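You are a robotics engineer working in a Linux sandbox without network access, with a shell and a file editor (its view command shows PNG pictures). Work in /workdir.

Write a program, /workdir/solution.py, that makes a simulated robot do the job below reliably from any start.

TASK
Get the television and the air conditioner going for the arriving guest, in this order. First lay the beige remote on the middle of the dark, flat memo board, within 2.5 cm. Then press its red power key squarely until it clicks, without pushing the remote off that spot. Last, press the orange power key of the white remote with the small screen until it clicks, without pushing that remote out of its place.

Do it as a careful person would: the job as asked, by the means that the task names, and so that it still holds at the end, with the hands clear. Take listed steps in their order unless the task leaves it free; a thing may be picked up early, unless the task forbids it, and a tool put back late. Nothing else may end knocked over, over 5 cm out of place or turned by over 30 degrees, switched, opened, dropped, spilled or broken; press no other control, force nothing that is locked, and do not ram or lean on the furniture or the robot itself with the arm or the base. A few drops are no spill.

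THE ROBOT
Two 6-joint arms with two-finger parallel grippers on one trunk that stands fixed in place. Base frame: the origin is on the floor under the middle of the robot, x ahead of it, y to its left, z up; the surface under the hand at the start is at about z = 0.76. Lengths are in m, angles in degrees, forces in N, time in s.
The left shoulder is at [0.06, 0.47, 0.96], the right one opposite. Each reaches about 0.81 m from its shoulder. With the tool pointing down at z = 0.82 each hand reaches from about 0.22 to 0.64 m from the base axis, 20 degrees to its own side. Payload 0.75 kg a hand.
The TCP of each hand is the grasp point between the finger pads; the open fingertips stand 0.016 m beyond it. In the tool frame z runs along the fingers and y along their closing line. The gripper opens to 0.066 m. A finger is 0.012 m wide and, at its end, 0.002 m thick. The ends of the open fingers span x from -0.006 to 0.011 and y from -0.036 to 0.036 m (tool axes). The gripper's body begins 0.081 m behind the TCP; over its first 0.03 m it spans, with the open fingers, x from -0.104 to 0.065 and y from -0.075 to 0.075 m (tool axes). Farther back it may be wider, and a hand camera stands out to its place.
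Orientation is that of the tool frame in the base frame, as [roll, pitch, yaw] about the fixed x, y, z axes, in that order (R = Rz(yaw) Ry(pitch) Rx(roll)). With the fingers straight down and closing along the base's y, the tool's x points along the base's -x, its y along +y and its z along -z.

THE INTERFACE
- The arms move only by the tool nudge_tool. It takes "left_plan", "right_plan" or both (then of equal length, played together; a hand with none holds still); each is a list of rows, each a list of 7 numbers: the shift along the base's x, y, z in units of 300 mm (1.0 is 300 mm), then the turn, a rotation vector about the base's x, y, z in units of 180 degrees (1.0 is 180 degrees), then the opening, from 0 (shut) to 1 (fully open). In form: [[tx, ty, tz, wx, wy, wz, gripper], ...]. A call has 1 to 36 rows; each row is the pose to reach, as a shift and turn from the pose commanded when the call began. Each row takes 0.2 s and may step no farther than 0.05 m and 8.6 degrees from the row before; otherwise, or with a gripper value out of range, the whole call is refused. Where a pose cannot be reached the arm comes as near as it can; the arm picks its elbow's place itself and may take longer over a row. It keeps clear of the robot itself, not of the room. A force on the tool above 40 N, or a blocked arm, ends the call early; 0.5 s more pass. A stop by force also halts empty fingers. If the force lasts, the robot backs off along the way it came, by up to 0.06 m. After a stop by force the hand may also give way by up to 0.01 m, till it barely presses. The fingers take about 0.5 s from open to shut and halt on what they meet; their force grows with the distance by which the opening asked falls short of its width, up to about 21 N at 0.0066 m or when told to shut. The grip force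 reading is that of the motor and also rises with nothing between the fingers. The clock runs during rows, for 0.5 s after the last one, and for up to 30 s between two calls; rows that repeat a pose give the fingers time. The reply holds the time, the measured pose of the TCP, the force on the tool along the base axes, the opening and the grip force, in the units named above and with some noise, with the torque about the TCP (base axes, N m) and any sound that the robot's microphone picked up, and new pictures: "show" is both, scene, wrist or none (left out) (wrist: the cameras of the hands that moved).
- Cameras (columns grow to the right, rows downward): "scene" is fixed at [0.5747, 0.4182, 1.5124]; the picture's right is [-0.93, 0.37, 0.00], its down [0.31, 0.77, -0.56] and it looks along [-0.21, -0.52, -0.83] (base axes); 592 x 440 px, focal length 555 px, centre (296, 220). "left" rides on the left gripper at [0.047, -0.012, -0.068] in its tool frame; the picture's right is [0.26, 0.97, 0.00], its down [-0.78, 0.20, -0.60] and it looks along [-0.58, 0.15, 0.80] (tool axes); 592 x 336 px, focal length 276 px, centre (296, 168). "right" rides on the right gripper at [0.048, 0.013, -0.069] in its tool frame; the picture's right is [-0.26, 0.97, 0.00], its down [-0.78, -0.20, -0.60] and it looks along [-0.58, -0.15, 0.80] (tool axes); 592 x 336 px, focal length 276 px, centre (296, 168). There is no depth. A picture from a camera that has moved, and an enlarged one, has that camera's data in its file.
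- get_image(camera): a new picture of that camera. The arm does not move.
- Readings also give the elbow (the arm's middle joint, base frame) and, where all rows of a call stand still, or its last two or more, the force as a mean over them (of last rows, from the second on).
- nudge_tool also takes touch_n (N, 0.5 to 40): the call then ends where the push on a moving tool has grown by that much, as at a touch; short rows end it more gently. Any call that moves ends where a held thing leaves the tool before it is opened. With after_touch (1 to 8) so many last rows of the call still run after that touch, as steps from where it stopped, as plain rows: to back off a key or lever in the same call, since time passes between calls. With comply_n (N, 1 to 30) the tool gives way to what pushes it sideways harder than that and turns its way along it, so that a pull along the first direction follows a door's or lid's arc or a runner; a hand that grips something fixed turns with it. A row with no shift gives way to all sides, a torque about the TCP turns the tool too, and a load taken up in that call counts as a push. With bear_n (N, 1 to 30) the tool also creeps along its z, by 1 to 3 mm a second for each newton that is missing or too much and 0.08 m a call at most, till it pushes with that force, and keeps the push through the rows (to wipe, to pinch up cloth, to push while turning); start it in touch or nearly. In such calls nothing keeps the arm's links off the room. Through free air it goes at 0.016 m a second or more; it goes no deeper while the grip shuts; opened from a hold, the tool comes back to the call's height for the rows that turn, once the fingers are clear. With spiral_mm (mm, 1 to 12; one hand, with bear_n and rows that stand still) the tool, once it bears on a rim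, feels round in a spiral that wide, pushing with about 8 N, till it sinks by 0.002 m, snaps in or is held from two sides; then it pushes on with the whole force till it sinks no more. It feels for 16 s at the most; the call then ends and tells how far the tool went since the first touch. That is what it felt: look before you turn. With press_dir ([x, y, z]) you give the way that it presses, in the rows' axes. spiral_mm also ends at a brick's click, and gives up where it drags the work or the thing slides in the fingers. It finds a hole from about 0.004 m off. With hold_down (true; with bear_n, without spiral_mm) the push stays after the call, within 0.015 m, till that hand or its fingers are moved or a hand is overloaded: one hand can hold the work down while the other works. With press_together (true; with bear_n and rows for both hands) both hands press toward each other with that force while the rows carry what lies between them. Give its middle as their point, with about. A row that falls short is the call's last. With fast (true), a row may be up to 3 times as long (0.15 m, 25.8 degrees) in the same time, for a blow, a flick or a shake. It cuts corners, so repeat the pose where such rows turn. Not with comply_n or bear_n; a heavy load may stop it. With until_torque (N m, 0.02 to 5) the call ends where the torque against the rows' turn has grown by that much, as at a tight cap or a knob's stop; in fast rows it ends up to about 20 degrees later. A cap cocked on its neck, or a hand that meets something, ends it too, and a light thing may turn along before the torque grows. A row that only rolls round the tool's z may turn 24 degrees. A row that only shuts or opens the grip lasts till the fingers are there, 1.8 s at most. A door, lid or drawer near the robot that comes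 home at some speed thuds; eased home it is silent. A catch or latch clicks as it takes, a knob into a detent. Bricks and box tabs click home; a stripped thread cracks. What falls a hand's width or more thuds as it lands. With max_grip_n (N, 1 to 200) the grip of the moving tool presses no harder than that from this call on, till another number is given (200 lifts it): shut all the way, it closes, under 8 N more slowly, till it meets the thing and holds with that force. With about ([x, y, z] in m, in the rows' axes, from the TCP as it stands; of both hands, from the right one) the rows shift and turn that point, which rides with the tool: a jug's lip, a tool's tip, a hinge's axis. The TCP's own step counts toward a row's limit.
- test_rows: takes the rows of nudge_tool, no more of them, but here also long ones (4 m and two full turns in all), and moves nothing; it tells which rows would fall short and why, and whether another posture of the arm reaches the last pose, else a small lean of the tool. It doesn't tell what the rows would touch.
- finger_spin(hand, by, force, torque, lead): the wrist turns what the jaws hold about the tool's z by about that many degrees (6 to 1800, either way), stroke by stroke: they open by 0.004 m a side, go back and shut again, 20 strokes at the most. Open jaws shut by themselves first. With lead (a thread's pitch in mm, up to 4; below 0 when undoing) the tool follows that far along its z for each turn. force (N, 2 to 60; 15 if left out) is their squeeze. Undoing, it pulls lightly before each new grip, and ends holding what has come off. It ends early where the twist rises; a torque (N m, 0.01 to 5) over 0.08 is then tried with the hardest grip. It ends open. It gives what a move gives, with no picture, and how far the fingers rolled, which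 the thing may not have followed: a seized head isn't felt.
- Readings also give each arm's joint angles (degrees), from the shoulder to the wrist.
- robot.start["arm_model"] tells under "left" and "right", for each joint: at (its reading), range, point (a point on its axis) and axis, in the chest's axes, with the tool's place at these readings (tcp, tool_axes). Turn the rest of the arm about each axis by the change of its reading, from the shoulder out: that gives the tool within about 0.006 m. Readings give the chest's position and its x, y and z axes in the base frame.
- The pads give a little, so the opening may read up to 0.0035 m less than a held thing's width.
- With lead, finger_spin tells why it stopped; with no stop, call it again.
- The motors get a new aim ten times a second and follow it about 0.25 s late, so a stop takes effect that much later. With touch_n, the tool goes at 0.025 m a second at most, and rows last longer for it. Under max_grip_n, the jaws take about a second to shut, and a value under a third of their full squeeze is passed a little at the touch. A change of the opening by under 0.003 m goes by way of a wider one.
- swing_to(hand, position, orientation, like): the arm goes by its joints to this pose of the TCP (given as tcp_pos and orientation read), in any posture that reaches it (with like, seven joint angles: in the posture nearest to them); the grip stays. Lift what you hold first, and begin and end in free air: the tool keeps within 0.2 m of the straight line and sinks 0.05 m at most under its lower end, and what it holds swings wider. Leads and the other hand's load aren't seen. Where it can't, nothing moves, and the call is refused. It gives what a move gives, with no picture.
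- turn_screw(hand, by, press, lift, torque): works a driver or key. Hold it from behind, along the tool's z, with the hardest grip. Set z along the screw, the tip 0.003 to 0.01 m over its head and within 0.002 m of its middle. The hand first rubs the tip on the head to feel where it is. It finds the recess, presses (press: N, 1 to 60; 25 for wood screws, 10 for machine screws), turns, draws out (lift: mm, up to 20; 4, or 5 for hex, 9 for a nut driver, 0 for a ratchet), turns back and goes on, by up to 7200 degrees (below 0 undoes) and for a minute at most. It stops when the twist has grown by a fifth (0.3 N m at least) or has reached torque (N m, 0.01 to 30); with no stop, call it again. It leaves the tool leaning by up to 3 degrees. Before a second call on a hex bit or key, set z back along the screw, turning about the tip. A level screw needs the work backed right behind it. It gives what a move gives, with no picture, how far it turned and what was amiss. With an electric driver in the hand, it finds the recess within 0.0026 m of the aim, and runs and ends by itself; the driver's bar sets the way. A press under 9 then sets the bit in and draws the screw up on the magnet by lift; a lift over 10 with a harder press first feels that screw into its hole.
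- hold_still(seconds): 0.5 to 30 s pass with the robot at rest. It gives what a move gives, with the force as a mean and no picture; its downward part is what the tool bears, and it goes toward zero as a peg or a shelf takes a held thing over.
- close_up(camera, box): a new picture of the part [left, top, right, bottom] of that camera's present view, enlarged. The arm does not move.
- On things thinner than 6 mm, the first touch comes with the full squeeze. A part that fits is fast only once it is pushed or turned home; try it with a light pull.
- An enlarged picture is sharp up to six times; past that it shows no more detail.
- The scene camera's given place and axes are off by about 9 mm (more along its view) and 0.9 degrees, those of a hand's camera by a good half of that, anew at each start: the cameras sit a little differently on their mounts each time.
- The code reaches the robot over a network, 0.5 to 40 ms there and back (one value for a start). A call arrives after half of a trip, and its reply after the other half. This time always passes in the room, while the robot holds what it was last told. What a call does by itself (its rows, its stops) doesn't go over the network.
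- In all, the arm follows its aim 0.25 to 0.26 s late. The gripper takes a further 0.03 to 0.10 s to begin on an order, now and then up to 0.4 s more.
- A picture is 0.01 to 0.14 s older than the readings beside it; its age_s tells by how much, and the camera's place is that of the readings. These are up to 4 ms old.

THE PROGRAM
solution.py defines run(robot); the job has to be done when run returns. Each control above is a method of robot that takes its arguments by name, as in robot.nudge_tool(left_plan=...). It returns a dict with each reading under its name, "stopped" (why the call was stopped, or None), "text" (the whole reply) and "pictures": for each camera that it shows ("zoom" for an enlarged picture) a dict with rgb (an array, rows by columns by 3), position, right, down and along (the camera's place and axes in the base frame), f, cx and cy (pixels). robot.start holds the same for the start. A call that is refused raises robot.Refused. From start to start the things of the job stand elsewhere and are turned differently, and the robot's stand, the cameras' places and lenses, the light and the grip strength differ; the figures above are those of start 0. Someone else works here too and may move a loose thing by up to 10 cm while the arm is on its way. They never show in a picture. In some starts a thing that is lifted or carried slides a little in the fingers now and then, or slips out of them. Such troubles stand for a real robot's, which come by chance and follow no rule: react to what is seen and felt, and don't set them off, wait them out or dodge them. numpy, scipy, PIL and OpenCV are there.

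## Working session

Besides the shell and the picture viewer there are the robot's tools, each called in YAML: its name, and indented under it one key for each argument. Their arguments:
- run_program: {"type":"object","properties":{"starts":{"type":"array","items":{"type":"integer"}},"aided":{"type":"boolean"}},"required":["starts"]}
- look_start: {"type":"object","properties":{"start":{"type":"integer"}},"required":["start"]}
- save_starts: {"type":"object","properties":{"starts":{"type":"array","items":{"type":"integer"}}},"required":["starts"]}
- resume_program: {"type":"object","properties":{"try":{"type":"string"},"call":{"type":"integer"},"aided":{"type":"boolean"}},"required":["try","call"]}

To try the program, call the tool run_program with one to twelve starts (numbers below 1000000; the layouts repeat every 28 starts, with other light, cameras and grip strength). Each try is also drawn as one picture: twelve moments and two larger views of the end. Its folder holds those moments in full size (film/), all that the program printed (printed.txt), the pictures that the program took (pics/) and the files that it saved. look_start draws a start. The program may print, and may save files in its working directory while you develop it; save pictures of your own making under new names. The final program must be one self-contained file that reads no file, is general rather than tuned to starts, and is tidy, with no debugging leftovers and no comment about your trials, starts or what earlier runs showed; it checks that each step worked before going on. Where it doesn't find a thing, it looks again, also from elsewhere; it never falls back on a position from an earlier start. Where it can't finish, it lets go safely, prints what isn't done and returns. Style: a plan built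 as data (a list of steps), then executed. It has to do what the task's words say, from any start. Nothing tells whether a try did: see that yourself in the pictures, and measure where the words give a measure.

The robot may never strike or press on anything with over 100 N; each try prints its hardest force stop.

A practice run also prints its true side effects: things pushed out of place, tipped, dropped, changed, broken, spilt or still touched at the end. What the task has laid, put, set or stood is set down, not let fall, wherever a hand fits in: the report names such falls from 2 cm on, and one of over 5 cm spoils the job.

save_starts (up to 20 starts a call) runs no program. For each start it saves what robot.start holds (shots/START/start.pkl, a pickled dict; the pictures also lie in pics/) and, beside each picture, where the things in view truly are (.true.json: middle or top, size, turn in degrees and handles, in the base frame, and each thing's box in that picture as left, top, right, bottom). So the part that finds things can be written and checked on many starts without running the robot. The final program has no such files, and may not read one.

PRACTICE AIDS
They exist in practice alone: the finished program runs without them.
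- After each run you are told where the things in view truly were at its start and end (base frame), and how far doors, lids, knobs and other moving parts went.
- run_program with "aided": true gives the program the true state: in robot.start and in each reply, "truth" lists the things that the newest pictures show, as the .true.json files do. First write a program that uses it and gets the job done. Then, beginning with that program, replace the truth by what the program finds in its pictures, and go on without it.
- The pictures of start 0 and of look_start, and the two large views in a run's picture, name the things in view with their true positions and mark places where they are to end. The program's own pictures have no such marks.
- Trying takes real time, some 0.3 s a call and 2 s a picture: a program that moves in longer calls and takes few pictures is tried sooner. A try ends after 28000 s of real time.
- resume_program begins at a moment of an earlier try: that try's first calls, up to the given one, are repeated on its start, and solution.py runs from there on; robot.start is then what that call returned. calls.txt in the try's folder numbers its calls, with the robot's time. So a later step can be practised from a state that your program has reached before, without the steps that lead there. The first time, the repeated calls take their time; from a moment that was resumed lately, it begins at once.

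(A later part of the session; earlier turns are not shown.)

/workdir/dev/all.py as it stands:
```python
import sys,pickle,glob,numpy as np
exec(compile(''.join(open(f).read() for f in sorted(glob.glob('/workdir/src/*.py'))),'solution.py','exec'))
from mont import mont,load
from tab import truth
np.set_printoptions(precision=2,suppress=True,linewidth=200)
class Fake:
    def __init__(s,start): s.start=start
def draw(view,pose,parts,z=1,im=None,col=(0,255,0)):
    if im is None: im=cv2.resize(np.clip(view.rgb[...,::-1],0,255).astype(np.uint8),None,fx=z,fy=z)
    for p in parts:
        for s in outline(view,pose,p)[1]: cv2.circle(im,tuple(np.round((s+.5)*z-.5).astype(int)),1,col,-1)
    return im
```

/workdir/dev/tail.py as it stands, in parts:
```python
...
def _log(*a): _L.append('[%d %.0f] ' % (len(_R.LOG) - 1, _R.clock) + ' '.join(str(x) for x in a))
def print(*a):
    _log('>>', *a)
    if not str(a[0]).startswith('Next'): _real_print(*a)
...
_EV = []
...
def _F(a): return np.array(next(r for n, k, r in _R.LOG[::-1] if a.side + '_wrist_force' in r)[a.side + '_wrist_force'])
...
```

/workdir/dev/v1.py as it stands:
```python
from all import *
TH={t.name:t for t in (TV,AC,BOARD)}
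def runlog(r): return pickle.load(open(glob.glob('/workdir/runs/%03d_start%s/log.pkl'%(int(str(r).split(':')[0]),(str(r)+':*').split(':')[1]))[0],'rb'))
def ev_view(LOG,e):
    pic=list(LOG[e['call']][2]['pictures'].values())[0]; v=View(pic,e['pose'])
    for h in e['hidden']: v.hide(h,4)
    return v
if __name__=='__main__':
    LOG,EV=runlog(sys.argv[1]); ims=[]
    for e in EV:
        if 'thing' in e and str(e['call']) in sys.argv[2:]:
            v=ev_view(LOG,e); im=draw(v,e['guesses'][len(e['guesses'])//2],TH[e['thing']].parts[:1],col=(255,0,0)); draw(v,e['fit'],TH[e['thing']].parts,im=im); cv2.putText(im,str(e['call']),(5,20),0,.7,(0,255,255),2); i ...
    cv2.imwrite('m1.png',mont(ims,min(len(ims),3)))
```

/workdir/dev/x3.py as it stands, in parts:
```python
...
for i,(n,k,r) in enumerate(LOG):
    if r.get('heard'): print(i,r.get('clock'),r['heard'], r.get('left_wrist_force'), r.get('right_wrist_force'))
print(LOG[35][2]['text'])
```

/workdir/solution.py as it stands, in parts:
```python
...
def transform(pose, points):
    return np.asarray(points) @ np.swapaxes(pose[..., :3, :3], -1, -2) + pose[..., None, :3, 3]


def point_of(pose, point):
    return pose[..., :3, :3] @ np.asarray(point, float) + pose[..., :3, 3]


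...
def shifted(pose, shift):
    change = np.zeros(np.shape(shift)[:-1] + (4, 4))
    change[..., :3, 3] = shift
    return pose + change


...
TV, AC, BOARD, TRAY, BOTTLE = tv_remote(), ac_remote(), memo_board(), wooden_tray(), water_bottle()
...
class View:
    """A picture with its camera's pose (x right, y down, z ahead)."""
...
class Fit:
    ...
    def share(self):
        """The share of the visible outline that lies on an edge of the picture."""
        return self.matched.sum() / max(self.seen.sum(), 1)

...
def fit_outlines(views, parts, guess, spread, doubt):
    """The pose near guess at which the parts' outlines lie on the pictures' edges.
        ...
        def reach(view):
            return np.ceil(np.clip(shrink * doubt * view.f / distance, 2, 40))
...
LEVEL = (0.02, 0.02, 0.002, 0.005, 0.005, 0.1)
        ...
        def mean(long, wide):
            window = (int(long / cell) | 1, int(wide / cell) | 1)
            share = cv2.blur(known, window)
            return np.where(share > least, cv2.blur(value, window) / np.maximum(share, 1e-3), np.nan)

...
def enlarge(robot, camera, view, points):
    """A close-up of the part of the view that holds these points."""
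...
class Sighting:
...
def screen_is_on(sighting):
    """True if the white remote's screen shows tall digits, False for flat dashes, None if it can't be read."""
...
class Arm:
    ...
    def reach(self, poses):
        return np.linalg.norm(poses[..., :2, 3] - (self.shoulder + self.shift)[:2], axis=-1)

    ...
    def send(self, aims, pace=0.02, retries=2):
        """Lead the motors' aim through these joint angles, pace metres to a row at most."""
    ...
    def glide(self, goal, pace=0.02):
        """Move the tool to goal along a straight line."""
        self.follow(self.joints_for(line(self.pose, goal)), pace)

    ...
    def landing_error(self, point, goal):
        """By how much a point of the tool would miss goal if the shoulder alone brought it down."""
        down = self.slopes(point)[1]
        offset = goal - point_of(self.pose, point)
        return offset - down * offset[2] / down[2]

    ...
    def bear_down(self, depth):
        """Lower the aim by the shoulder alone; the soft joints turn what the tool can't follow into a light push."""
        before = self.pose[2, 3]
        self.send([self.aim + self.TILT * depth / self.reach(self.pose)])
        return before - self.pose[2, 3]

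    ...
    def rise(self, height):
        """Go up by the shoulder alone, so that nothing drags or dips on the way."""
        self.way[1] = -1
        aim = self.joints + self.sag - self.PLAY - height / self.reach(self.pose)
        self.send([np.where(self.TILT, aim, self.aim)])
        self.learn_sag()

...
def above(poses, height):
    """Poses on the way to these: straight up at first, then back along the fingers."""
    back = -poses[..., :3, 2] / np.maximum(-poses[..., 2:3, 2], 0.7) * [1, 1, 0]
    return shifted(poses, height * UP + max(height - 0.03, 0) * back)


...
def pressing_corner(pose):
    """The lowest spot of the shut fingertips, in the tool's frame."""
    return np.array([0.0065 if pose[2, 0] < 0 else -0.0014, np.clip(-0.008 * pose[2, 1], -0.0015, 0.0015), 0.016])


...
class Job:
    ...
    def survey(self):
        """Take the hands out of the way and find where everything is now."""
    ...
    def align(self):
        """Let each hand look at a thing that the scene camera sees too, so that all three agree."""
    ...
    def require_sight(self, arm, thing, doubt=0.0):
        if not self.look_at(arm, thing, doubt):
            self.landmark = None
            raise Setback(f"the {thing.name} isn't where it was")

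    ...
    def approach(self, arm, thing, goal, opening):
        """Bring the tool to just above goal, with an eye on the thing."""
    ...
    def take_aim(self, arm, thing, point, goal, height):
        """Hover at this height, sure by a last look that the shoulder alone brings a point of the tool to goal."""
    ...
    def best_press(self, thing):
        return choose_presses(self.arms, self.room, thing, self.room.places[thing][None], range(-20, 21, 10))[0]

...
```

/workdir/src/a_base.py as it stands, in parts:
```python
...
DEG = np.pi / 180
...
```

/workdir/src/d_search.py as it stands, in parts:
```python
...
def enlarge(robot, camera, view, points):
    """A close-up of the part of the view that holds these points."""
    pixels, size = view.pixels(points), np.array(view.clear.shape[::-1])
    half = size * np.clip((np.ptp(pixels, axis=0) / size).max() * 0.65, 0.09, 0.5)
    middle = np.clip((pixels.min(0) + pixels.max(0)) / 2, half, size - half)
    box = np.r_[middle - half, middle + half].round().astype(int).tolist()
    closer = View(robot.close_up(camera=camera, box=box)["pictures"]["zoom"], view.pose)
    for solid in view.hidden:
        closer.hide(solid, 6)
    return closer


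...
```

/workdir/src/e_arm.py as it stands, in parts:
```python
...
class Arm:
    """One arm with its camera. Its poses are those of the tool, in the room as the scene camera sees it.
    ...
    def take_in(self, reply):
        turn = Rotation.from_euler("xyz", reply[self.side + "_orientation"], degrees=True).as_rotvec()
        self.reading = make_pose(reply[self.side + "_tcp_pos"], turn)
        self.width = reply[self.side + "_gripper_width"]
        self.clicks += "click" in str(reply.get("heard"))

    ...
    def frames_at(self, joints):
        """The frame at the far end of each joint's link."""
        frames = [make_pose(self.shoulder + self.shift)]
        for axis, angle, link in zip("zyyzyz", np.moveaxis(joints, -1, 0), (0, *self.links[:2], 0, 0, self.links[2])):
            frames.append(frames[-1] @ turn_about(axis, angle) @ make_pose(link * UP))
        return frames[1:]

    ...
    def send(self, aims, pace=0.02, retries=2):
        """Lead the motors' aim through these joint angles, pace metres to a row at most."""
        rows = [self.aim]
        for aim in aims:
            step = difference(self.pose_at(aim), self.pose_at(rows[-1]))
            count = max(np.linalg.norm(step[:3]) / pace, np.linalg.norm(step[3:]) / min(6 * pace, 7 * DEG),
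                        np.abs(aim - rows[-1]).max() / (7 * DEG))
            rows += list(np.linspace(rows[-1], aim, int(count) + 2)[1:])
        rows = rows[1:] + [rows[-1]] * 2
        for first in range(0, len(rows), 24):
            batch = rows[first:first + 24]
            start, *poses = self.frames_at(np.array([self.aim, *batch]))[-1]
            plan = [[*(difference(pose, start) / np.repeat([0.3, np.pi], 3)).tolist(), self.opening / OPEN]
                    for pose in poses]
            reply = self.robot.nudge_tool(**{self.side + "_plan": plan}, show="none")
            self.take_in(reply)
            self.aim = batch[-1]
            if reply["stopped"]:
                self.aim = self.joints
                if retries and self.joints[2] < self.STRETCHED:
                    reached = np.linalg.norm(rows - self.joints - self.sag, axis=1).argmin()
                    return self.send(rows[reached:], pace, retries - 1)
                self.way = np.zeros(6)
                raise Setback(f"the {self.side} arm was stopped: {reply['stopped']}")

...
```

```bash
cd /workdir && cat > dev/tail_press.py <<'E'

def _run(robot):
    job = Job(robot); job.survey(); job.align(); job.survey()
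    thing = AC
    cost, arm, tool = job.best_press(thing)
    corner, key = pressing_corner(tool), point_of(job.room.places[thing], thing.key)
    job.approach(arm, thing, tool, 0)
    scene = View(robot.start['pictures']['scene'], job.scene_pose)
    _shot = lambda: (enlarge(robot, 'scene', scene, transform(job.room.places[AC], AC.parts[0].points)).pose, len(robot.LOG) - 1)
    for i in range(_N):
        for strat in _STRATS:
            try:
                job.take_aim(arm, thing, corner, key, 0.01)
                n0 = len(robot.LOG); c0 = arm.clicks; h = point_of(arm.pose, corner)[2] - key[2]
                if strat[0] == 'two':
                    while h > 0.005:
                        arm.bear_down(0.0025); h = point_of(arm.pose, corner)[2] - key[2]
                try: arm.send([arm.aim + arm.TILT * (h + strat[2]) / arm.reach(arm.pose)], strat[1], 0)
                except Setback: pass
                err = arm.landing_error(corner, key); depth = point_of(arm.pose, corner)[2] - key[2]; F = _F(arm)
                n1 = len(robot.LOG)
                s1 = _shot()
                arm.rise(0.025)
                arm.glide(above(tool, 0.028))
                s2 = _shot()
                heard = [sum(str(r.get('heard')).count('click') for n, k, r in part) for part in (robot.LOG[n0:n1], robot.LOG[n1:])]
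                _EV.append(dict(call=len(robot.LOG) - 1, exp=strat, heard=heard, shots=(s1, s2), place=job.room.places[AC], err=err, depth=depth, F=F))
                _log('EXP', strat, heard, 'h %.1f' % (h * 1e3), 'err', err[:2] * 1e3, 'depth %.1f' % (depth * 1e3), F)
                job.require_sight(arm, thing)
            except Setback as e:
                _log('EXP aim failed', e); arm.rise(0.02); arm.glide(above(tool, 0.028)); continue
    job.survey()
_N = 9
_STRATS = [('ramp', 0.012, 0.022), ('ramp', 0.025, 0.022), ('ramp', 0.046, 0.022), ('two', 0.046, 0.022)]
E
cat > dev/x1.py <<'E'
from v1 import *
import collections
for r in sys.argv[1:]:
    LOG,EV=runlog(r); state=False; tab=collections.defaultdict(list); errs=collections.defaultdict(list); place=None
    for e in EV:
        if 'exp' in e:
            place=e['place'] if place is None else place; o=''
            ss=[]
            for pose,call in e['shots'][::-1]:
                v=View(LOG[call][2]['pictures']['zoom'],pose)
                f=max((fit_outlines([v],AC.parts[2:4],shifted(place,(x,y,0)),LEVEL,0.005) for x,y in ((0,0),(.003,0),(-.003,0),(0,.003),(0,-.003))),key=lambda f:f.matched.sum())
                if f.share()>.6: place=f.pose
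                ss.append(screen_is_on(Sighting(v,place)))
            for s in ss[::-1]:
                o+='?' if s is None or state is None else 'T' if s!=state else '-'; state=s
            tab[e['exp']].append('%d%d%s'%(*e['heard'],o)); errs[e['exp']].append([np.linalg.norm(e['err'])*1e3,e['depth']*1e3,e['F'][2]])
    for k,v in tab.items(): print(r,k,' '.join(v), '| err,depth,F mean',np.mean(errs[k],0).round(1),'max',np.max(errs[k],0).round(1))
E
cat src/*.py dev/tail.py dev/tail_press.py > solution.py; python3 -c "import solution"; rm -rf __pycache__
```

```text
(no output)
```

run_program:
  starts: [28,31]
  aided: true

```text
start 28: the program ran to its end; ended at 389 s after 318 calls; force stops 1, the hardest at 40 N; side effects: none; picture: runs/016_start28/film.png
truly, at the start (base frame, m): TV remote middle [0.542, -0.139, 0.768], turned 90.0 degrees; memo board middle [0.561, 0.012, 0.764], turned -174.0 degrees; air conditioner power key middle [0.513, 0.213, 0.778], slid to -0.0 (shut 0.0, open 0.002); air conditioner remote middle [0.483, 0.204, 0.769], turned 89.0 degrees; lid middle [0.35, 0.22, 0.931], turned 70.0 degrees; lid middle [0.345, 0.29, 0.931], turned 85.0 degrees; water bottle middle [0.35, 0.22, 0.847], turned 70.0 degrees; lid middle [0.35, 0.36, 0.931], turned 100.0 degrees; water bottle middle [0.345, 0.29, 0.847], turned 85.0 degrees; night light middle [0.315, 0.06, 0.835], turned 90.0 degrees; water bottle middle [0.35, 0.36, 0.847], turned 100.0 degrees; cooler key middle [0.475, 0.195, 0.778], slid to -0.0 (shut 0.0, open 0.002); warmer key middle [0.475, 0.214, 0.778], slid to -0.0 (shut 0.0, open 0.002); lid middle [0.345, 0.43, 0.931], turned 115.0 degrees; fan speed key middle [0.494, 0.194, 0.778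], slid to -0.0 (shut 0.0, open 0.002); swing key middle [0.494, 0.213, 0.778], slid to -0.0 (shut 0.0, open 0.002)
truly, at the end (base frame, m): TV remote middle [0.542, -0.139, 0.768], turned 90.0 degrees; memo board middle [0.561, 0.012, 0.764], turned -174.0 degrees; TV power key middle [0.605, -0.15, 0.776], slid to -0.0 (shut 0.0, open 0.002); air conditioner power key middle [0.506, 0.22, 0.778], slid to -0.0 (shut 0.0, open 0.002); air conditioner remote middle [0.476, 0.21, 0.769], turned 90.0 degrees; lid middle [0.345, 0.43, 0.931], turned 115.0 degrees; lid middle [0.35, 0.36, 0.931], turned 100.0 degrees; lid middle [0.355, 0.54, 0.867], turned 90.0 degrees; lid middle [0.345, 0.29, 0.931], turned 85.0 degrees; water bottle middle [0.345, 0.43, 0.847], turned 115.0 degrees; water bottle middle [0.35, 0.36, 0.847], turned 100.0 degrees; tea tin middle [0.355, 0.54, 0.816], turned 90.0 degrees; lid middle [0.35, 0.22, 0.931], turned 70.0 degrees; water bottle middle [0.345, 0.29, 0.847], turned 85.0 degrees; water bottle middle [0.35, 0.22, 0.847], turned 70.0 degrees; mug middle [0.42, 0.67, 0.807], turned 60.0 degrees
truly, parts that move: air conditioner power key slides from 0 (shut) to 2 (open) mm: -0 at the start, -0 to 1.5 on the way, -0 at the end; cooler key slides from 0 (shut) to 2 (open) mm: -0 at the start, -0 to -0 on the way, -0 at the end; warmer key slides from 0 (shut) to 2 (open) mm: -0 at the start, -0 to -0 on the way, -0 at the end; fan speed key slides from 0 (shut) to 2 (open) mm: -0 at the start, -0 to -0 on the way, -0 at the end; swing key slides from 0 (shut) to 2 (open) mm: -0 at the start, -0 to -0 on the way, -0 at the end; TV power key slides from 0 (shut) to 2 (open) mm: -0 at the start, -0 to -0 on the way, -0 at the end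; TV remote key 1 slides from 0 (shut) to 2 (open) mm: -0 at the start, -0 to -0 on the way, -0 at the end; volume down key slides from 0 (shut) to 2 (open) mm: -0 at the start, -0 to -0 on the way, -0 at the end

start 31: the program ran to its end; ended at 363 s after 307 calls; force stops 1, the hardest at 40 N; side effects: none; picture: runs/016_start31/film.png
truly, at the start (base frame, m): TV remote middle [0.442, -0.185, 0.768], turned 90.0 degrees; memo board middle [0.424, -0.035, 0.764], turned 179.0 degrees; TV power key middle [0.505, -0.196, 0.776], slid to -0.0 (shut 0.0, open 0.002); air conditioner power key middle [0.543, 0.091, 0.778], slid to -0.0 (shut 0.0, open 0.002); air conditioner remote middle [0.573, 0.081, 0.769], turned -125.0 degrees; lid middle [0.35, 0.17, 0.931], turned 70.0 degrees; lid middle [0.345, 0.24, 0.931], turned 85.0 degrees; water bottle middle [0.35, 0.17, 0.847], turned 70.0 degrees; night light middle [0.315, 0.01, 0.835], turned 90.0 degrees; lid middle [0.35, 0.31, 0.931], turned 100.0 degrees; water bottle middle [0.345, 0.24, 0.847], turned 85.0 degrees; TV remote key 9 middle [0.423, -0.197, 0.776], slid to -0.0 (shut 0.0, open 0.002); TV remote key 6 middle [0.44, -0.197, 0.776], slid to -0.0 (shut 0.0, open 0.002); TV remote key 3 middle [0.457, -0.197, 0.776], slid to -0.0 (shut 0.0, open 0.002); TV remote key 8 middle [0.423, -0.185, 0.776], slid to -0.0 (shut 0.0, open 0.002); TV remote key 5 middle [0.44, -0.185, 0.776], slid to -0.0 (shut 0.0, open 0.002)
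truly, at the end (base frame, m): TV remote middle [0.442, -0.185, 0.768], turned 90.0 degrees; memo board middle [0.424, -0.035, 0.764], turned 179.0 degrees; air conditioner power key middle [0.541, 0.096, 0.778], slid to -0.0 (shut 0.0, open 0.002); air conditioner remote middle [0.57, 0.084, 0.769], turned -131.0 degrees; lid middle [0.35, 0.31, 0.931], turned 100.0 degrees; lid middle [0.345, 0.24, 0.931], turned 85.0 degrees; water bottle middle [0.345, 0.38, 0.847], turned 115.0 degrees; water bottle middle [0.35, 0.31, 0.847], turned 100.0 degrees; lid middle [0.35, 0.17, 0.931], turned 70.0 degrees; water bottle middle [0.345, 0.24, 0.847], turned 85.0 degrees; wooden tray middle [0.46, -0.465, 0.791], turned 90.0 degrees; water bottle middle [0.35, 0.17, 0.847], turned 70.0 degrees
truly, parts that move: TV power key slides from 0 (shut) to 2 (open) mm: -0 at the start, -0 to -0 on the way, -0 at the end; air conditioner power key slides from 0 (shut) to 2 (open) mm: -0 at the start, -0 to 1.5 on the way, -0 at the end; TV remote key 9 slides from 0 (shut) to 2 (open) mm: -0 at the start, -0 to -0 on the way, -0 at the end; TV remote key 6 slides from 0 (shut) to 2 (open) mm: -0 at the start, -0 to -0 on the way, -0 at the end; TV remote key 3 slides from 0 (shut) to 2 (open) mm: -0 at the start, -0 to -0 on the way, -0 at the end; TV remote key 8 slides from 0 (shut) to 2 (open) mm: -0 at the start, -0 to -0 on the way, -0 at the end; TV remote key 5 slides from 0 (shut) to 2 (open) mm: -0 at the start, -0 to -0 on the way, -0 at the end; display light key slides from 0 (shut) to 2 (open) mm: -0 at the start, -0 to -0 on the way, -0 at the end
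```

```bash
cd /workdir/dev && python3 x1.py 16:28 16:31; grep -h "STOP.*N\|failed" ../runs/016_start*/log.txt | cut -c1-250
```

```text
16:28 ('ramp', 0.012, 0.022) 10T- 20T- 10T- | err,depth,F mean [ 0.9 -1.5 19.6] max [ 1.5 -1.3 22. ]
16:28 ('ramp', 0.025, 0.022) 10T- 10T- 20T- | err,depth,F mean [ 1.8 -1.2 12.2] max [ 2.5 -0.5 20.3]
16:28 ('ramp', 0.046, 0.022) 10T- 10T- | err,depth,F mean [ 1.  -1.2 18.8] max [ 1.3 -1.2 19.7]
16:28 ('two', 0.046, 0.022) 10T- 10T- | err,depth,F mean [ 1.6 -1.5 18.8] max [ 2.3 -1.5 18.8]
16:31 ('ramp', 0.012, 0.022) 10T- 10T- 10T- | err,depth,F mean [ 1.3 -0.7 16.9] max [ 1.6 -0.4 17. ]
16:31 ('ramp', 0.025, 0.022) 10T- 10T- 10T- | err,depth,F mean [ 1.8 -0.9 13.8] max [ 2.1 -0.8 14.7]
16:31 ('ramp', 0.046, 0.022) 10T- 10T- 40-- | err,depth,F mean [ 1.2 -0.7 10.3] max [ 2.2 -0.2 15.5]
16:31 ('two', 0.046, 0.022) 10T- 10T- | err,depth,F mean [ 1.2 -0.9 17.6] max [ 2.  -0.8 18. ]
[34 78]    HEARD/STOP click None
[43 85]    HEARD/STOP click None
[52 93]    HEARD/STOP click None
[68 108]    HEARD/STOP click None
[77 117]    HEARD/STOP click, click None
[88 126]    HEARD/STOP click None
[97 134]    HEARD/STOP click None
[114 150]    HEARD/STOP click None
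[127 162]    HEARD/STOP click None
[139 172]    HEARD/STOP click, click stopped in row 3 (left hand): the force on the tool passed its limit at 40 N (the readings are from after the stop); the commanded pose is now the measured one
[144 176] EXP aim failed the white remote isn't where it was
[150 183] EXP aim failed the white remote isn't where it was
[157 190] EXP aim failed the white remote isn't where it was
[163 197] EXP aim failed the white remote isn't where it was
[172 208] EXP aim failed the white remote isn't where it was
[177 213] EXP aim failed the white remote isn't where it was
[183 220] EXP aim failed the white remote isn't where it was
[191 230] EXP aim failed the white remote isn't where it was
[198 238] EXP aim failed the white remote isn't where it was
[204 244] EXP aim failed the white remote isn't where it was
[210 251] EXP aim failed the white remote isn't where it was
[215 257] EXP aim failed the white remote isn't where it was
[222 265] EXP aim failed the white remote isn't where it was
[227 271] EXP aim failed the white remote isn't where it was
[234 279] EXP aim failed the white remote isn't where it was
[242 288] EXP aim failed the white remote isn't where it was
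[249 296] EXP aim failed the white remote isn't where it was
[254 302] EXP aim failed the white remote isn't where it was
[259 307] EXP aim failed the white remote isn't where it was
[264 313] EXP aim failed the white remote isn't where it was
[271 321] EXP aim failed the white remote isn't where it was
[278 330] EXP aim failed the white remote isn't where it was
[285 338] EXP aim failed the white remote isn't where it was
[290 343] EXP aim failed the white remote isn't where it was
[297 351] EXP aim failed the white remote isn't where it was
[302 357] EXP aim failed the white remote isn't where it was
[309 365] EXP aim failed the white remote isn't where it was
[33 74]    HEARD/STOP click None
[42 82]    HEARD/STOP click None
[51 89]    HEARD/STOP click None
[67 104]    HEARD/STOP click None
[77 113]    HEARD/STOP click None
[86 120]    HEARD/STOP click None
[98 130]    HEARD/STOP click None
[114 145]    HEARD/STOP click None
[124 153]    HEARD/STOP click None
[133 161]    HEARD/STOP click None
[144 170]    HEARD/STOP click, click, click, click stopped in row 3 (left hand): the force on the tool passed its limit at 40 N (the readings are from after the stop); the commanded pose is now the measured one
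[149 173] EXP aim failed the white remote isn't where it was
[156 181] EXP aim failed the white remote isn't where it was
[161 187] EXP aim failed the white remote isn't where it was
[168 194] EXP aim failed the white remote isn't where it was
[174 201] EXP aim failed the white remote isn't where it was
[181 209] EXP aim failed the white remote isn't where it was
[187 215] EXP aim failed the white remote isn't where it was
[194 223] EXP aim failed the white remote isn't where it was
[199 228] EXP aim failed the white remote isn't where it was
[204 234] EXP aim failed the white remote isn't where it was
[212 243] EXP aim failed the white remote isn't where it was
[217 249] EXP aim failed the white remote isn't where it was
[223 255] EXP aim failed the white remote isn't where it was
[229 262] EXP aim failed the white remote isn't where it was
[235 269] EXP aim failed the white remote isn't where it was
[240 274] EXP aim failed the white remote isn't where it was
[247 282] EXP aim failed the white remote isn't where it was
[252 288] EXP aim failed the white remote isn't where it was
[258 294] EXP aim failed the white remote isn't where it was
[263 300] EXP aim failed the white remote isn't where it was
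[270 307] EXP aim failed the white remote isn't where it was
[275 313] EXP aim failed the white remote isn't where it was
[283 322] EXP aim failed the white remote isn't where it was
[288 328] EXP aim failed the white remote isn't where it was
[294 334] EXP aim failed the white remote isn't where it was
[298 338] EXP aim failed the white remote isn't where it was
```

```bash
cd /workdir/dev && cat > x4.py <<'E'
from v1 import *
np.set_printoptions(precision=2,suppress=True,linewidth=200)
class R: pass
for run in sys.argv[1:]:
    LOG,EV=runlog(run); rb=R(); rb.start=LOG[0][2]; arm=Arm(rb,'left')
    def tau(r):
        arm.take_in(r); fr=arm.frames_at(arm.joints); F=np.array(r['left_mean force'] if 'left_mean force' in r else r['left_wrist_force']); M=np.array(r['left_wrist_torque']); p=arm.pose[:3,3]
        org=[arm.shoulder]+[f[:3,3] for f in fr[:-1]]
        return arm.joints/DEG, np.array([f[:3,'xyz'.index(a)]@(np.cross(p-o,F)+M) for f,o,a in zip(fr,org,'zyyzyz')])
    mv=[i for i,(n,k,r) in enumerate(LOG) if n=='nudge_tool']
    for a,b in zip(mv,mv[1:]):
        if LOG[b][2].get('heard'):
            q0,t0=tau(LOG[a][2]); q1,t1=tau(LOG[b][2])
            print(b,len(LOG[b][1]['left_plan']),'dq',(q1-q0)[[0,1,2,4]],'tau0',t0[[1,2,4]],'tau1',t1[[1,2,4]],LOG[b][2]['heard'],'STOP' if LOG[b][2]['stopped'] else '')
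E
python3 x4.py 15:28 16:28 16:31; sed -n '/^\[139 /,/^\[157 /p' ../runs/016_start28/log.txt | cut -c1-200
```

```text
35 18 dq [ 0.01  2.22 -0.43  0.31] tau0 [-1.23 -0.27 -0.05] tau1 [-4.96  2.15  2.99] click 
44 9 dq [-0.06  1.99 -0.07 -0.12] tau0 [-0.56  1.75  1.7 ] tau1 [-4.98  0.17  1.76] click 
53 5 dq [-0.02  1.87 -0.02  0.05] tau0 [-0.51  1.42  1.26] tau1 [-3.26  2.54  2.7 ] click 
68 3 dq [ 0.03  0.12 -0.   -0.11] tau0 [-0.48  2.57  1.9 ] tau1 [-2.82 -0.74  0.7 ] click 
79 18 dq [ 0.06  1.91 -0.15  0.24] tau0 [-0.4   1.51  1.12] tau1 [-4.37  2.71  3.33] click, click 
87 8 dq [-0.04  1.63  0.15 -0.38] tau0 [-0.56  1.64  1.66] tau1 [-4.71  0.23  1.74] click, click 
98 5 dq [-0.04  1.86 -0.07  0.01] tau0 [0.06 2.68 1.68] tau1 [-4.67  1.26  2.32] click 
111 3 dq [-0.03  0.49 -0.03  0.04] tau0 [-2.01 -0.76  0.34] tau1 [0.71 4.77 2.89] click 
119 19 dq [-0.11  2.27 -0.43 -0.35] tau0 [1.02 4.95 3.51] tau1 [-5.82 -0.18  1.86] click, click 
131 9 dq [ 0.18  1.72  0.18 -0.6 ] tau0 [-1.91 -1.96 -0.48] tau1 [-5.83 -2.78  0.26] click 
140 5 dq [-0.01  2.14 -0.17  0.13] tau0 [-2.03 -0.85  0.23] tau1 [-4.83  1.71  2.73] click 
155 3 dq [-0.01  0.12  0.05 -0.07] tau0 [-0.92  1.42  1.34] tau1 [-1.55  1.21  1.35] click 
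164 18 dq [ 0.06  1.87 -0.07 -0.2 ] tau0 [0.14 3.21 2.04] tau1 [-2.94  2.76  2.79] click 
173 9 dq [ 0.05  1.9  -0.02 -0.28] tau0 [-2.13 -1.12  0.18] tau1 [-6.63 -2.22  0.97] click 
182 5 dq [ 0.01  2.04 -0.24 -0.2 ] tau0 [0.92 4.96 3.58] tau1 [-4.04  2.46  3.46] click 
196 3 dq [ 0.01  0.08  0.04 -0.12] tau0 [-1.12  1.7   1.55] tau1 [-1.81  0.43  1.22] click 
204 19 dq [ 0.04  2.3  -0.59 -0.31] tau0 [1.5  5.61 3.77] tau1 [-4.08  2.44  3.06] click 
212 8 dq [-0.17  1.45  0.1  -0.96] tau0 [0.21 3.54 2.78] tau1 [-6.11 -2.34  0.66] click 
221 5 dq [ 0.08  2.24 -0.33  0.39] tau0 [-1.06  0.47  0.56] tau1 [-4.54  1.67  2.62] click 
235 3 dq [ 0.02  0.18 -0.1   0.12] tau0 [-1.07  1.25  1.53] tau1 [-0.68  2.49  1.95] click 
244 19 dq [ 0.2   2.15 -0.31  0.16] tau0 [0.66 3.69 2.35] tau1 [-5.6  -0.24  1.96] click, click 
254 8 dq [ 0.01  1.77 -0.34  0.27] tau0 [0.17 2.88 1.75] tau1 [-3.61  2.66  2.96] click 
262 5 dq [ 0.11  2.08 -0.13 -0.35] tau0 [-0.25  2.73  2.38] tau1 [-3.39  2.6   3.01] click 
278 3 dq [-0.    0.18 -0.14  0.15] tau0 [-2.29 -0.84  0.43] tau1 [-0.52  4.27  2.99] click, click 
287 18 dq [ 0.01  2.07 -0.26 -0.21] tau0 [1.54 5.44 3.2 ] tau1 [-3.51  2.77  3.04] click, click 
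295 8 dq [ 0.01  1.66 -0.16  0.09] tau0 [-1.92 -1.01  0.2 ] tau1 [-4.1   2.72  3.18] click, click 
303 5 dq [-0.01  2.05 -0.07 -0.38] tau0 [1.54 5.81 4.04] tau1 [-4.17  2.07  3.05] click 
318 3 dq [ 0.02  0.23 -0.18  0.15] tau0 [-2.38 -0.97  0.38] tau1 [-0.86  3.49  2.52] click 
327 19 dq [0.11 1.96 0.03 0.02] tau0 [-0.36  1.95  1.28] tau1 [-6.45 -2.64  0.65] click 
335 8 dq [ 0.18  1.69  0.05 -0.34] tau0 [-0.61  1.87  1.81] tau1 [-5.03  0.16  1.98] click 
343 5 dq [ 0.06  2.12 -0.12 -0.6 ] tau0 [1.69 5.98 4.11] tau1 [-3.21  1.82  2.25] click 
358 3 dq [-0.01  0.2  -0.05 -0.05] tau0 [-2.35 -1.27  0.16] tau1 [-2.98 -0.97  0.01] click 
34 6 dq [-0.05  1.98 -0.09 -0.1 ] tau0 [-0.44  2.07  1.33] tau1 [-6.92  0.95  2.77] click 
43 4 dq [ 0.01  2.01  0.11 -0.92] tau0 [1.1  5.   3.49] tau1 [-6.49  0.    1.94] click 
52 3 dq [ 0.04  1.71  0.07 -0.38] tau0 [-1.32  0.42  1.04] tau1 [-8.65 -3.23  0.8 ] click 
68 3 dq [ 0.02  0.87 -0.78  0.42] tau0 [1.56 5.53 3.31] tau1 [-6.39  1.59  3.51] click 
77 6 dq [ 0.01  1.81  0.09 -0.5 ] tau0 [-3.25 -2.79 -0.62] tau1 [-9.85 -4.01  0.77] click, click 
88 4 dq [-0.12  2.13 -0.17  0.63] tau0 [-1.36 -0.17  0.06] tau1 [-7.22  1.4   3.41] click 
97 3 dq [ 0.03  1.77 -0.13 -0.15] tau0 [-0.06  2.3   1.97] tau1 [-6.25 -0.07  2.13] click 
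114 3 dq [ 0.03  0.61 -0.17  0.16] tau0 [-3.35 -3.09 -0.82] tau1 [-7.84 -1.07  1.71] click 
127 6 dq [ 0.01  1.57 -0.02  0.25] tau0 [-1.18 -0.71 -0.32] tau1 [-7.92 -2.1   1.34] click 
139 4 dq [-0.03  1.65  0.04 -0.71] tau0 [1.7  5.92 3.87] tau1 [-0.58 -0.95 -0.51] click, click STOP
33 6 dq [ 0.07  1.96 -0.67  0.26] tau0 [-1.26  0.59  1.35] tau1 [-7.85 -1.46  2.2 ] click 
42 4 dq [ 0.05  1.49  0.39 -1.16] tau0 [2.69 6.24 5.25] tau1 [-5.93 -0.51  2.4 ] click 
51 3 dq [ 0.03  1.41  0.38 -0.37] tau0 [-2.28 -1.4  -0.17] tau1 [-8.07 -3.51  0.43] click 
67 3 dq [ 0.02  0.72 -0.49  0.07] tau0 [-1.22  0.6   1.37] tau1 [-6.9  -0.75  2.81] click 
77 6 dq [ 0.04  1.74 -0.57 -0.14] tau0 [1.57 4.29 3.4 ] tau1 [-10.09  -5.98  -1.04] click 
86 4 dq [-0.01  2.07 -0.63  0.  ] tau0 [0.72 3.24 2.93] tau1 [-4.47  1.81  4.14] click 
98 3 dq [-0.13  1.24 -0.02 -0.02] tau0 [0.2  2.08 1.93] tau1 [-5.38  0.15  2.83] click 
114 3 dq [ 0.01  0.06  0.33 -0.48] tau0 [2.1  5.24 4.36] tau1 [-11.57  -7.85  -2.27] click 
124 6 dq [-0.09  1.23  0.61 -0.59] tau0 [-3.27 -3.28 -1.7 ] tau1 [-5.73 -0.22  2.87] click 
133 4 dq [-0.01  1.71  0.11 -0.58] tau0 [-0.86  1.03  1.64] tau1 [-7.38 -1.93  1.58] click 
144 3 dq [ 0.13  1.7  -0.28 -0.13] tau0 [1.05 3.77 3.65] tau1 [-6.12 -2.3   0.7 ] click, click, click, click STOP
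[139 172]    HEARD/STOP click, click stopped in row 3 (left hand): the force on the tool passed its limit at 40 N (the readings are from after the stop); the commanded pose is now the measured one
[141 174]   rise [538.2 217.8 833.3]
[142 176]   glide err [ 0.8 -0.1  0.3 -0.3 -0.4 -0.1] F [ 1.7 -0.7  3.6]
[143 176] EXP ('ramp', 0.025, 0.022) [2, 0] h 14.7 err [-0.9  0.6] depth -0.5 [ 2.1 -1.2  0.3]
[144 176]     fit white remote NO 0.23/243
[144 176]   NOT SEEN white remote
[144 176] EXP aim failed the white remote isn't where it was
[145 177]   rise [531.8 220.8 846.8]
[146 179]   glide err [ 1.1  0.7 -2.2 -0.  -0.3  0.4] F [-0.8  0.   4.3]
[147 180]     steer [ 3.5 -3.  -5.9] [526.7 220.9 799.4]
[148 181]     steer [ 2.6  1.2 -2.2] [530.8 223.2 797.3]
[149 183]     steer [-1.2 -0.7 -1. ] [528.4 222.6 795.4]
[149 183]   lineup [ 0.9 -0.2  0. ] h 15.7 of 16
[150 183]     fit white remote NO 0.20/225
[150 183]   NOT SEEN white remote
[150 183] EXP aim failed the white remote isn't where it was
[151 184]   rise [535.9 218.8 834.6]
[152 186]   glide err [ 2.3 -0.4  0.3  0.3 -0.2 -0.6] F [-12.2   6.9   1.1]
[153 187]     steer [ 2.6 -2.3 -7. ] [529.8 220.9 803.5]
[154 188]     steer [ 0.   1.2 -4.7] [532.1 222.8 798.7]
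[155 189]     steer [-2.3 -0.5 -1.8] [528.  220.8 796.4]
[156 190]     steer [ 1.3  1.4 -0.4] [528.9 223.6 794.2]
[156 190]   lineup [ 0.2 -1.   0. ] h 14.5 of 16
[157 190]     fit white remote NO 0.22/218
```

```bash
cd /workdir/dev && cat > x2.py <<'E'
from v1 import *
ims=[]
for run,calls in (('15:28',(47,56,71,82,90,176,185,199,207)),('16:28',(69,72,78,81,89,92,131,140,143))):
    LOG,EV=runlog(run)
    for c in calls:
        c2=min((i for i,(n,k,r) in enumerate(LOG) if n=='close_up'),key=lambda i:abs(i-c))
        im=cv2.cvtColor(LOG[c2][2]['pictures']['zoom']['rgb'],cv2.COLOR_RGB2BGR); h,w=im.shape[:2]
        im=cv2.resize(im[int(.1*h):int(.45*h),int(.18*w):int(.52*w)],(190,150)); im=np.clip(im*2.2,0,255).astype('uint8')
        cv2.putText(im,'%d'%c2,(2,14),0,0.5,(0,0,255),1); ims.append(im)
cv2.imwrite('m1.png',np.vstack([np.hstack(ims[i:i+9]) for i in range(0,len(ims),9)]))
E
python3 x2.py
```

```text
(no output)
```

View /workdir/dev/m1.png

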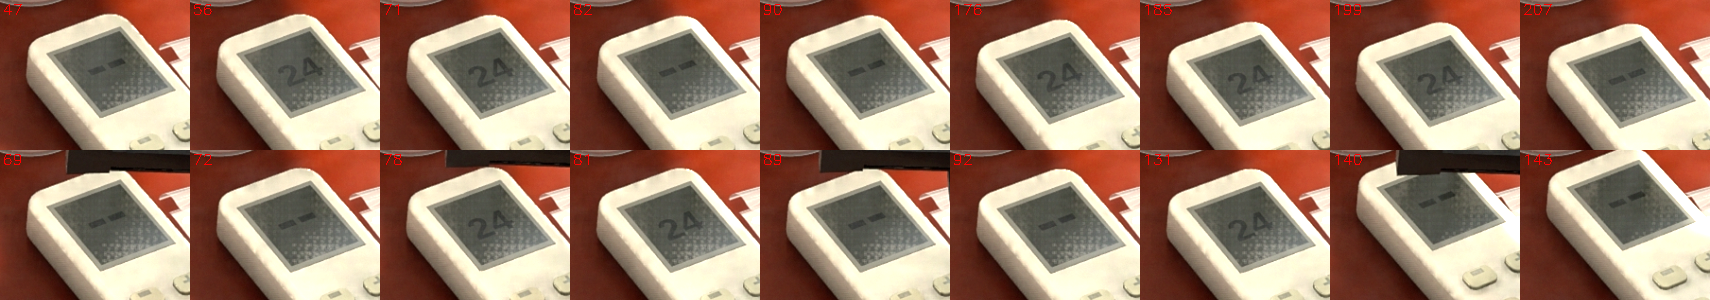

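```bash
cd /workdir/dev && grep -n "approached" ../runs/015_start16/log.txt ../runs/016_start*/log.txt; cat > x5.py <<'E'
from v1 import *
np.set_printoptions(precision=2,suppress=True,linewidth=200)
for run in sys.argv[1:]:
    LOG,EV=runlog(run)
    mv=[i for i,(n,k,r) in enumerate(LOG) if n=='nudge_tool']
    for a,b in zip(mv,mv[1:]):
        r0,r=LOG[a][2],LOG[b][2]; s='left' if 'left_plan' in LOG[b][1] else 'right'
        if r.get('heard') or r['stopped']:
            q=np.array(r[s+'_joint angles']); u=np.array([np.cos(q[0]*DEG),np.sin(q[0]*DEG),0])
            f=lambda r:(np.array(r[s+'_wrist_force'])@u, r[s+'_wrist_force'][2])
            print(b,len(LOG[b][1][s+'_plan']),'dq',(q-r0[s+'_joint angles'])[[1,3,5]],'F0 %.0f %.0f'%f(r0),'F1 %.0f %.0f'%f(r),r.get('heard'),(r['stopped'] or '')[:18])
E
python3 x5.py 15:16
```

```text
../runs/015_start16/log.txt:32:[30 74]  approached left white remote slant 35 joints [-28.8  69.5  36.2  -0.4  42.   16.8]
../runs/016_start28/log.txt:32:[29 72]  approached left white remote slant 10 joints [-28.   48.   70.5  -3.8  51.5   2.5]
../runs/016_start31/log.txt:32:[29 70]  approached left white remote slant 14 joints [-39.9  67.1  34.9   4.3  65.1   9.7]
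36 19 dq [ 1.4  0.2 -0.3] F0 2 5 F1 -6 13 click 
46 9 dq [ 1.9 -0.9  0.2] F0 4 6 F1 -14 12 click 
55 5 dq [ 1.8 -1.1  0.1] F0 -17 3 F1 -17 9 click 
70 3 dq [ 0.  -0.1  0.1] F0 -8 4 F1 -11 5 click 
79 17 dq [ 1.6 -0.9  0.4] F0 -16 2 F1 -9 9 click 
89 8 dq [ 1.4 -0.4  0.5] F0 -6 3 F1 -15 11 click 
99 5 dq [ 1.2 -0.1 -0.4] F0 -17 3 F1 -13 9 click 
114 3 dq [ 0.4 -0.6  0.3] F0 -8 5 F1 -16 5 click 
123 18 dq [ 1.6 -0.3 -0.4] F0 -14 4 F1 -15 9 click 
134 8 dq [ 1.4 -0.1 -0.6] F0 -1 4 F1 6 11 click 
145 5 dq [ 1.5 -0.3 -0.2] F0 -7 3 F1 -16 10 click 
162 3 dq [ 0.1  0.  -0.1] F0 -10 4 F1 -5 7 click 
172 17 dq [ 1.4 -0.2 -0.3] F0 -0 5 F1 -15 11 click 
182 9 dq [ 1.4 -0.1 -0.3] F0 -12 4 F1 -12 11 click 
192 5 dq [ 1.1  0.7 -1.3] F0 -15 3 F1 3 10 click 
208 3 dq [ 0.2 -0.1  0.1] F0 2 4 F1 -6 7 click 
217 18 dq [ 1.3  0.1 -0.5] F0 -17 3 F1 -5 12 click 
226 9 dq [ 1.6 -0.5  0.1] F0 6 4 F1 -16 10 click, click 
236 5 dq [ 1.1 -0.1 -0.2] F0 -18 3 F1 -10 11 click 
252 3 dq [ 0.   0.1 -0.3] F0 0 6 F1 4 6 click 
263 18 dq [ 1.8 -0.8 -0.3] F0 -14 3 F1 -3 10 click, click 
273 8 dq [ 1.2  0.1 -0.7] F0 -19 3 F1 -6 10 click, click 
274 6 dq [-1.7 -0.3  0.4] F0 -6 10 F1 -6 4 None stopped in row 5 (
284 5 dq [ 0.9  0.9 -0.8] F0 6 2 F1 11 10 click 
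300 3 dq [0. 0. 0.] F0 -16 5 F1 -7 6 click 
309 18 dq [ 1.   0.8 -0.9] F0 -19 4 F1 -7 8 click 
321 9 dq [ 0.8  1.1 -1.4] F0 -7 4 F1 -2 9 click 
323 4 dq [-0.2  0.5  0. ] F0 12 -6 F1 1 -0 None stopped in row 3 (
332 5 dq [ 1.4 -0.4  0.2] F0 -13 4 F1 -13 11 click 
349 3 dq [ 0.3 -0.3  0.5] F0 -0 5 F1 -9 6 click 
359 16 dq [ 0.8  0.9 -1.4] F0 -13 4 F1 -3 9 click 
369 8 dq [ 0.8  0.8 -1.1] F0 -20 4 F1 5 8 click 
379 5 dq [ 1.   0.6 -0.9] F0 -10 4 F1 1 12 click 
395 3 dq [ 0.3 -0.4  0. ] F0 -1 5 F1 -12 6 click 
400 4 dq [-2.2  0.2  0.1] F0 21 -6 F1 6 2 None stopped in row 4 (
402 7 dq [-2.   2.  -0.5] F0 17 -4 F1 -18 0 None stopped in row 2 (
```

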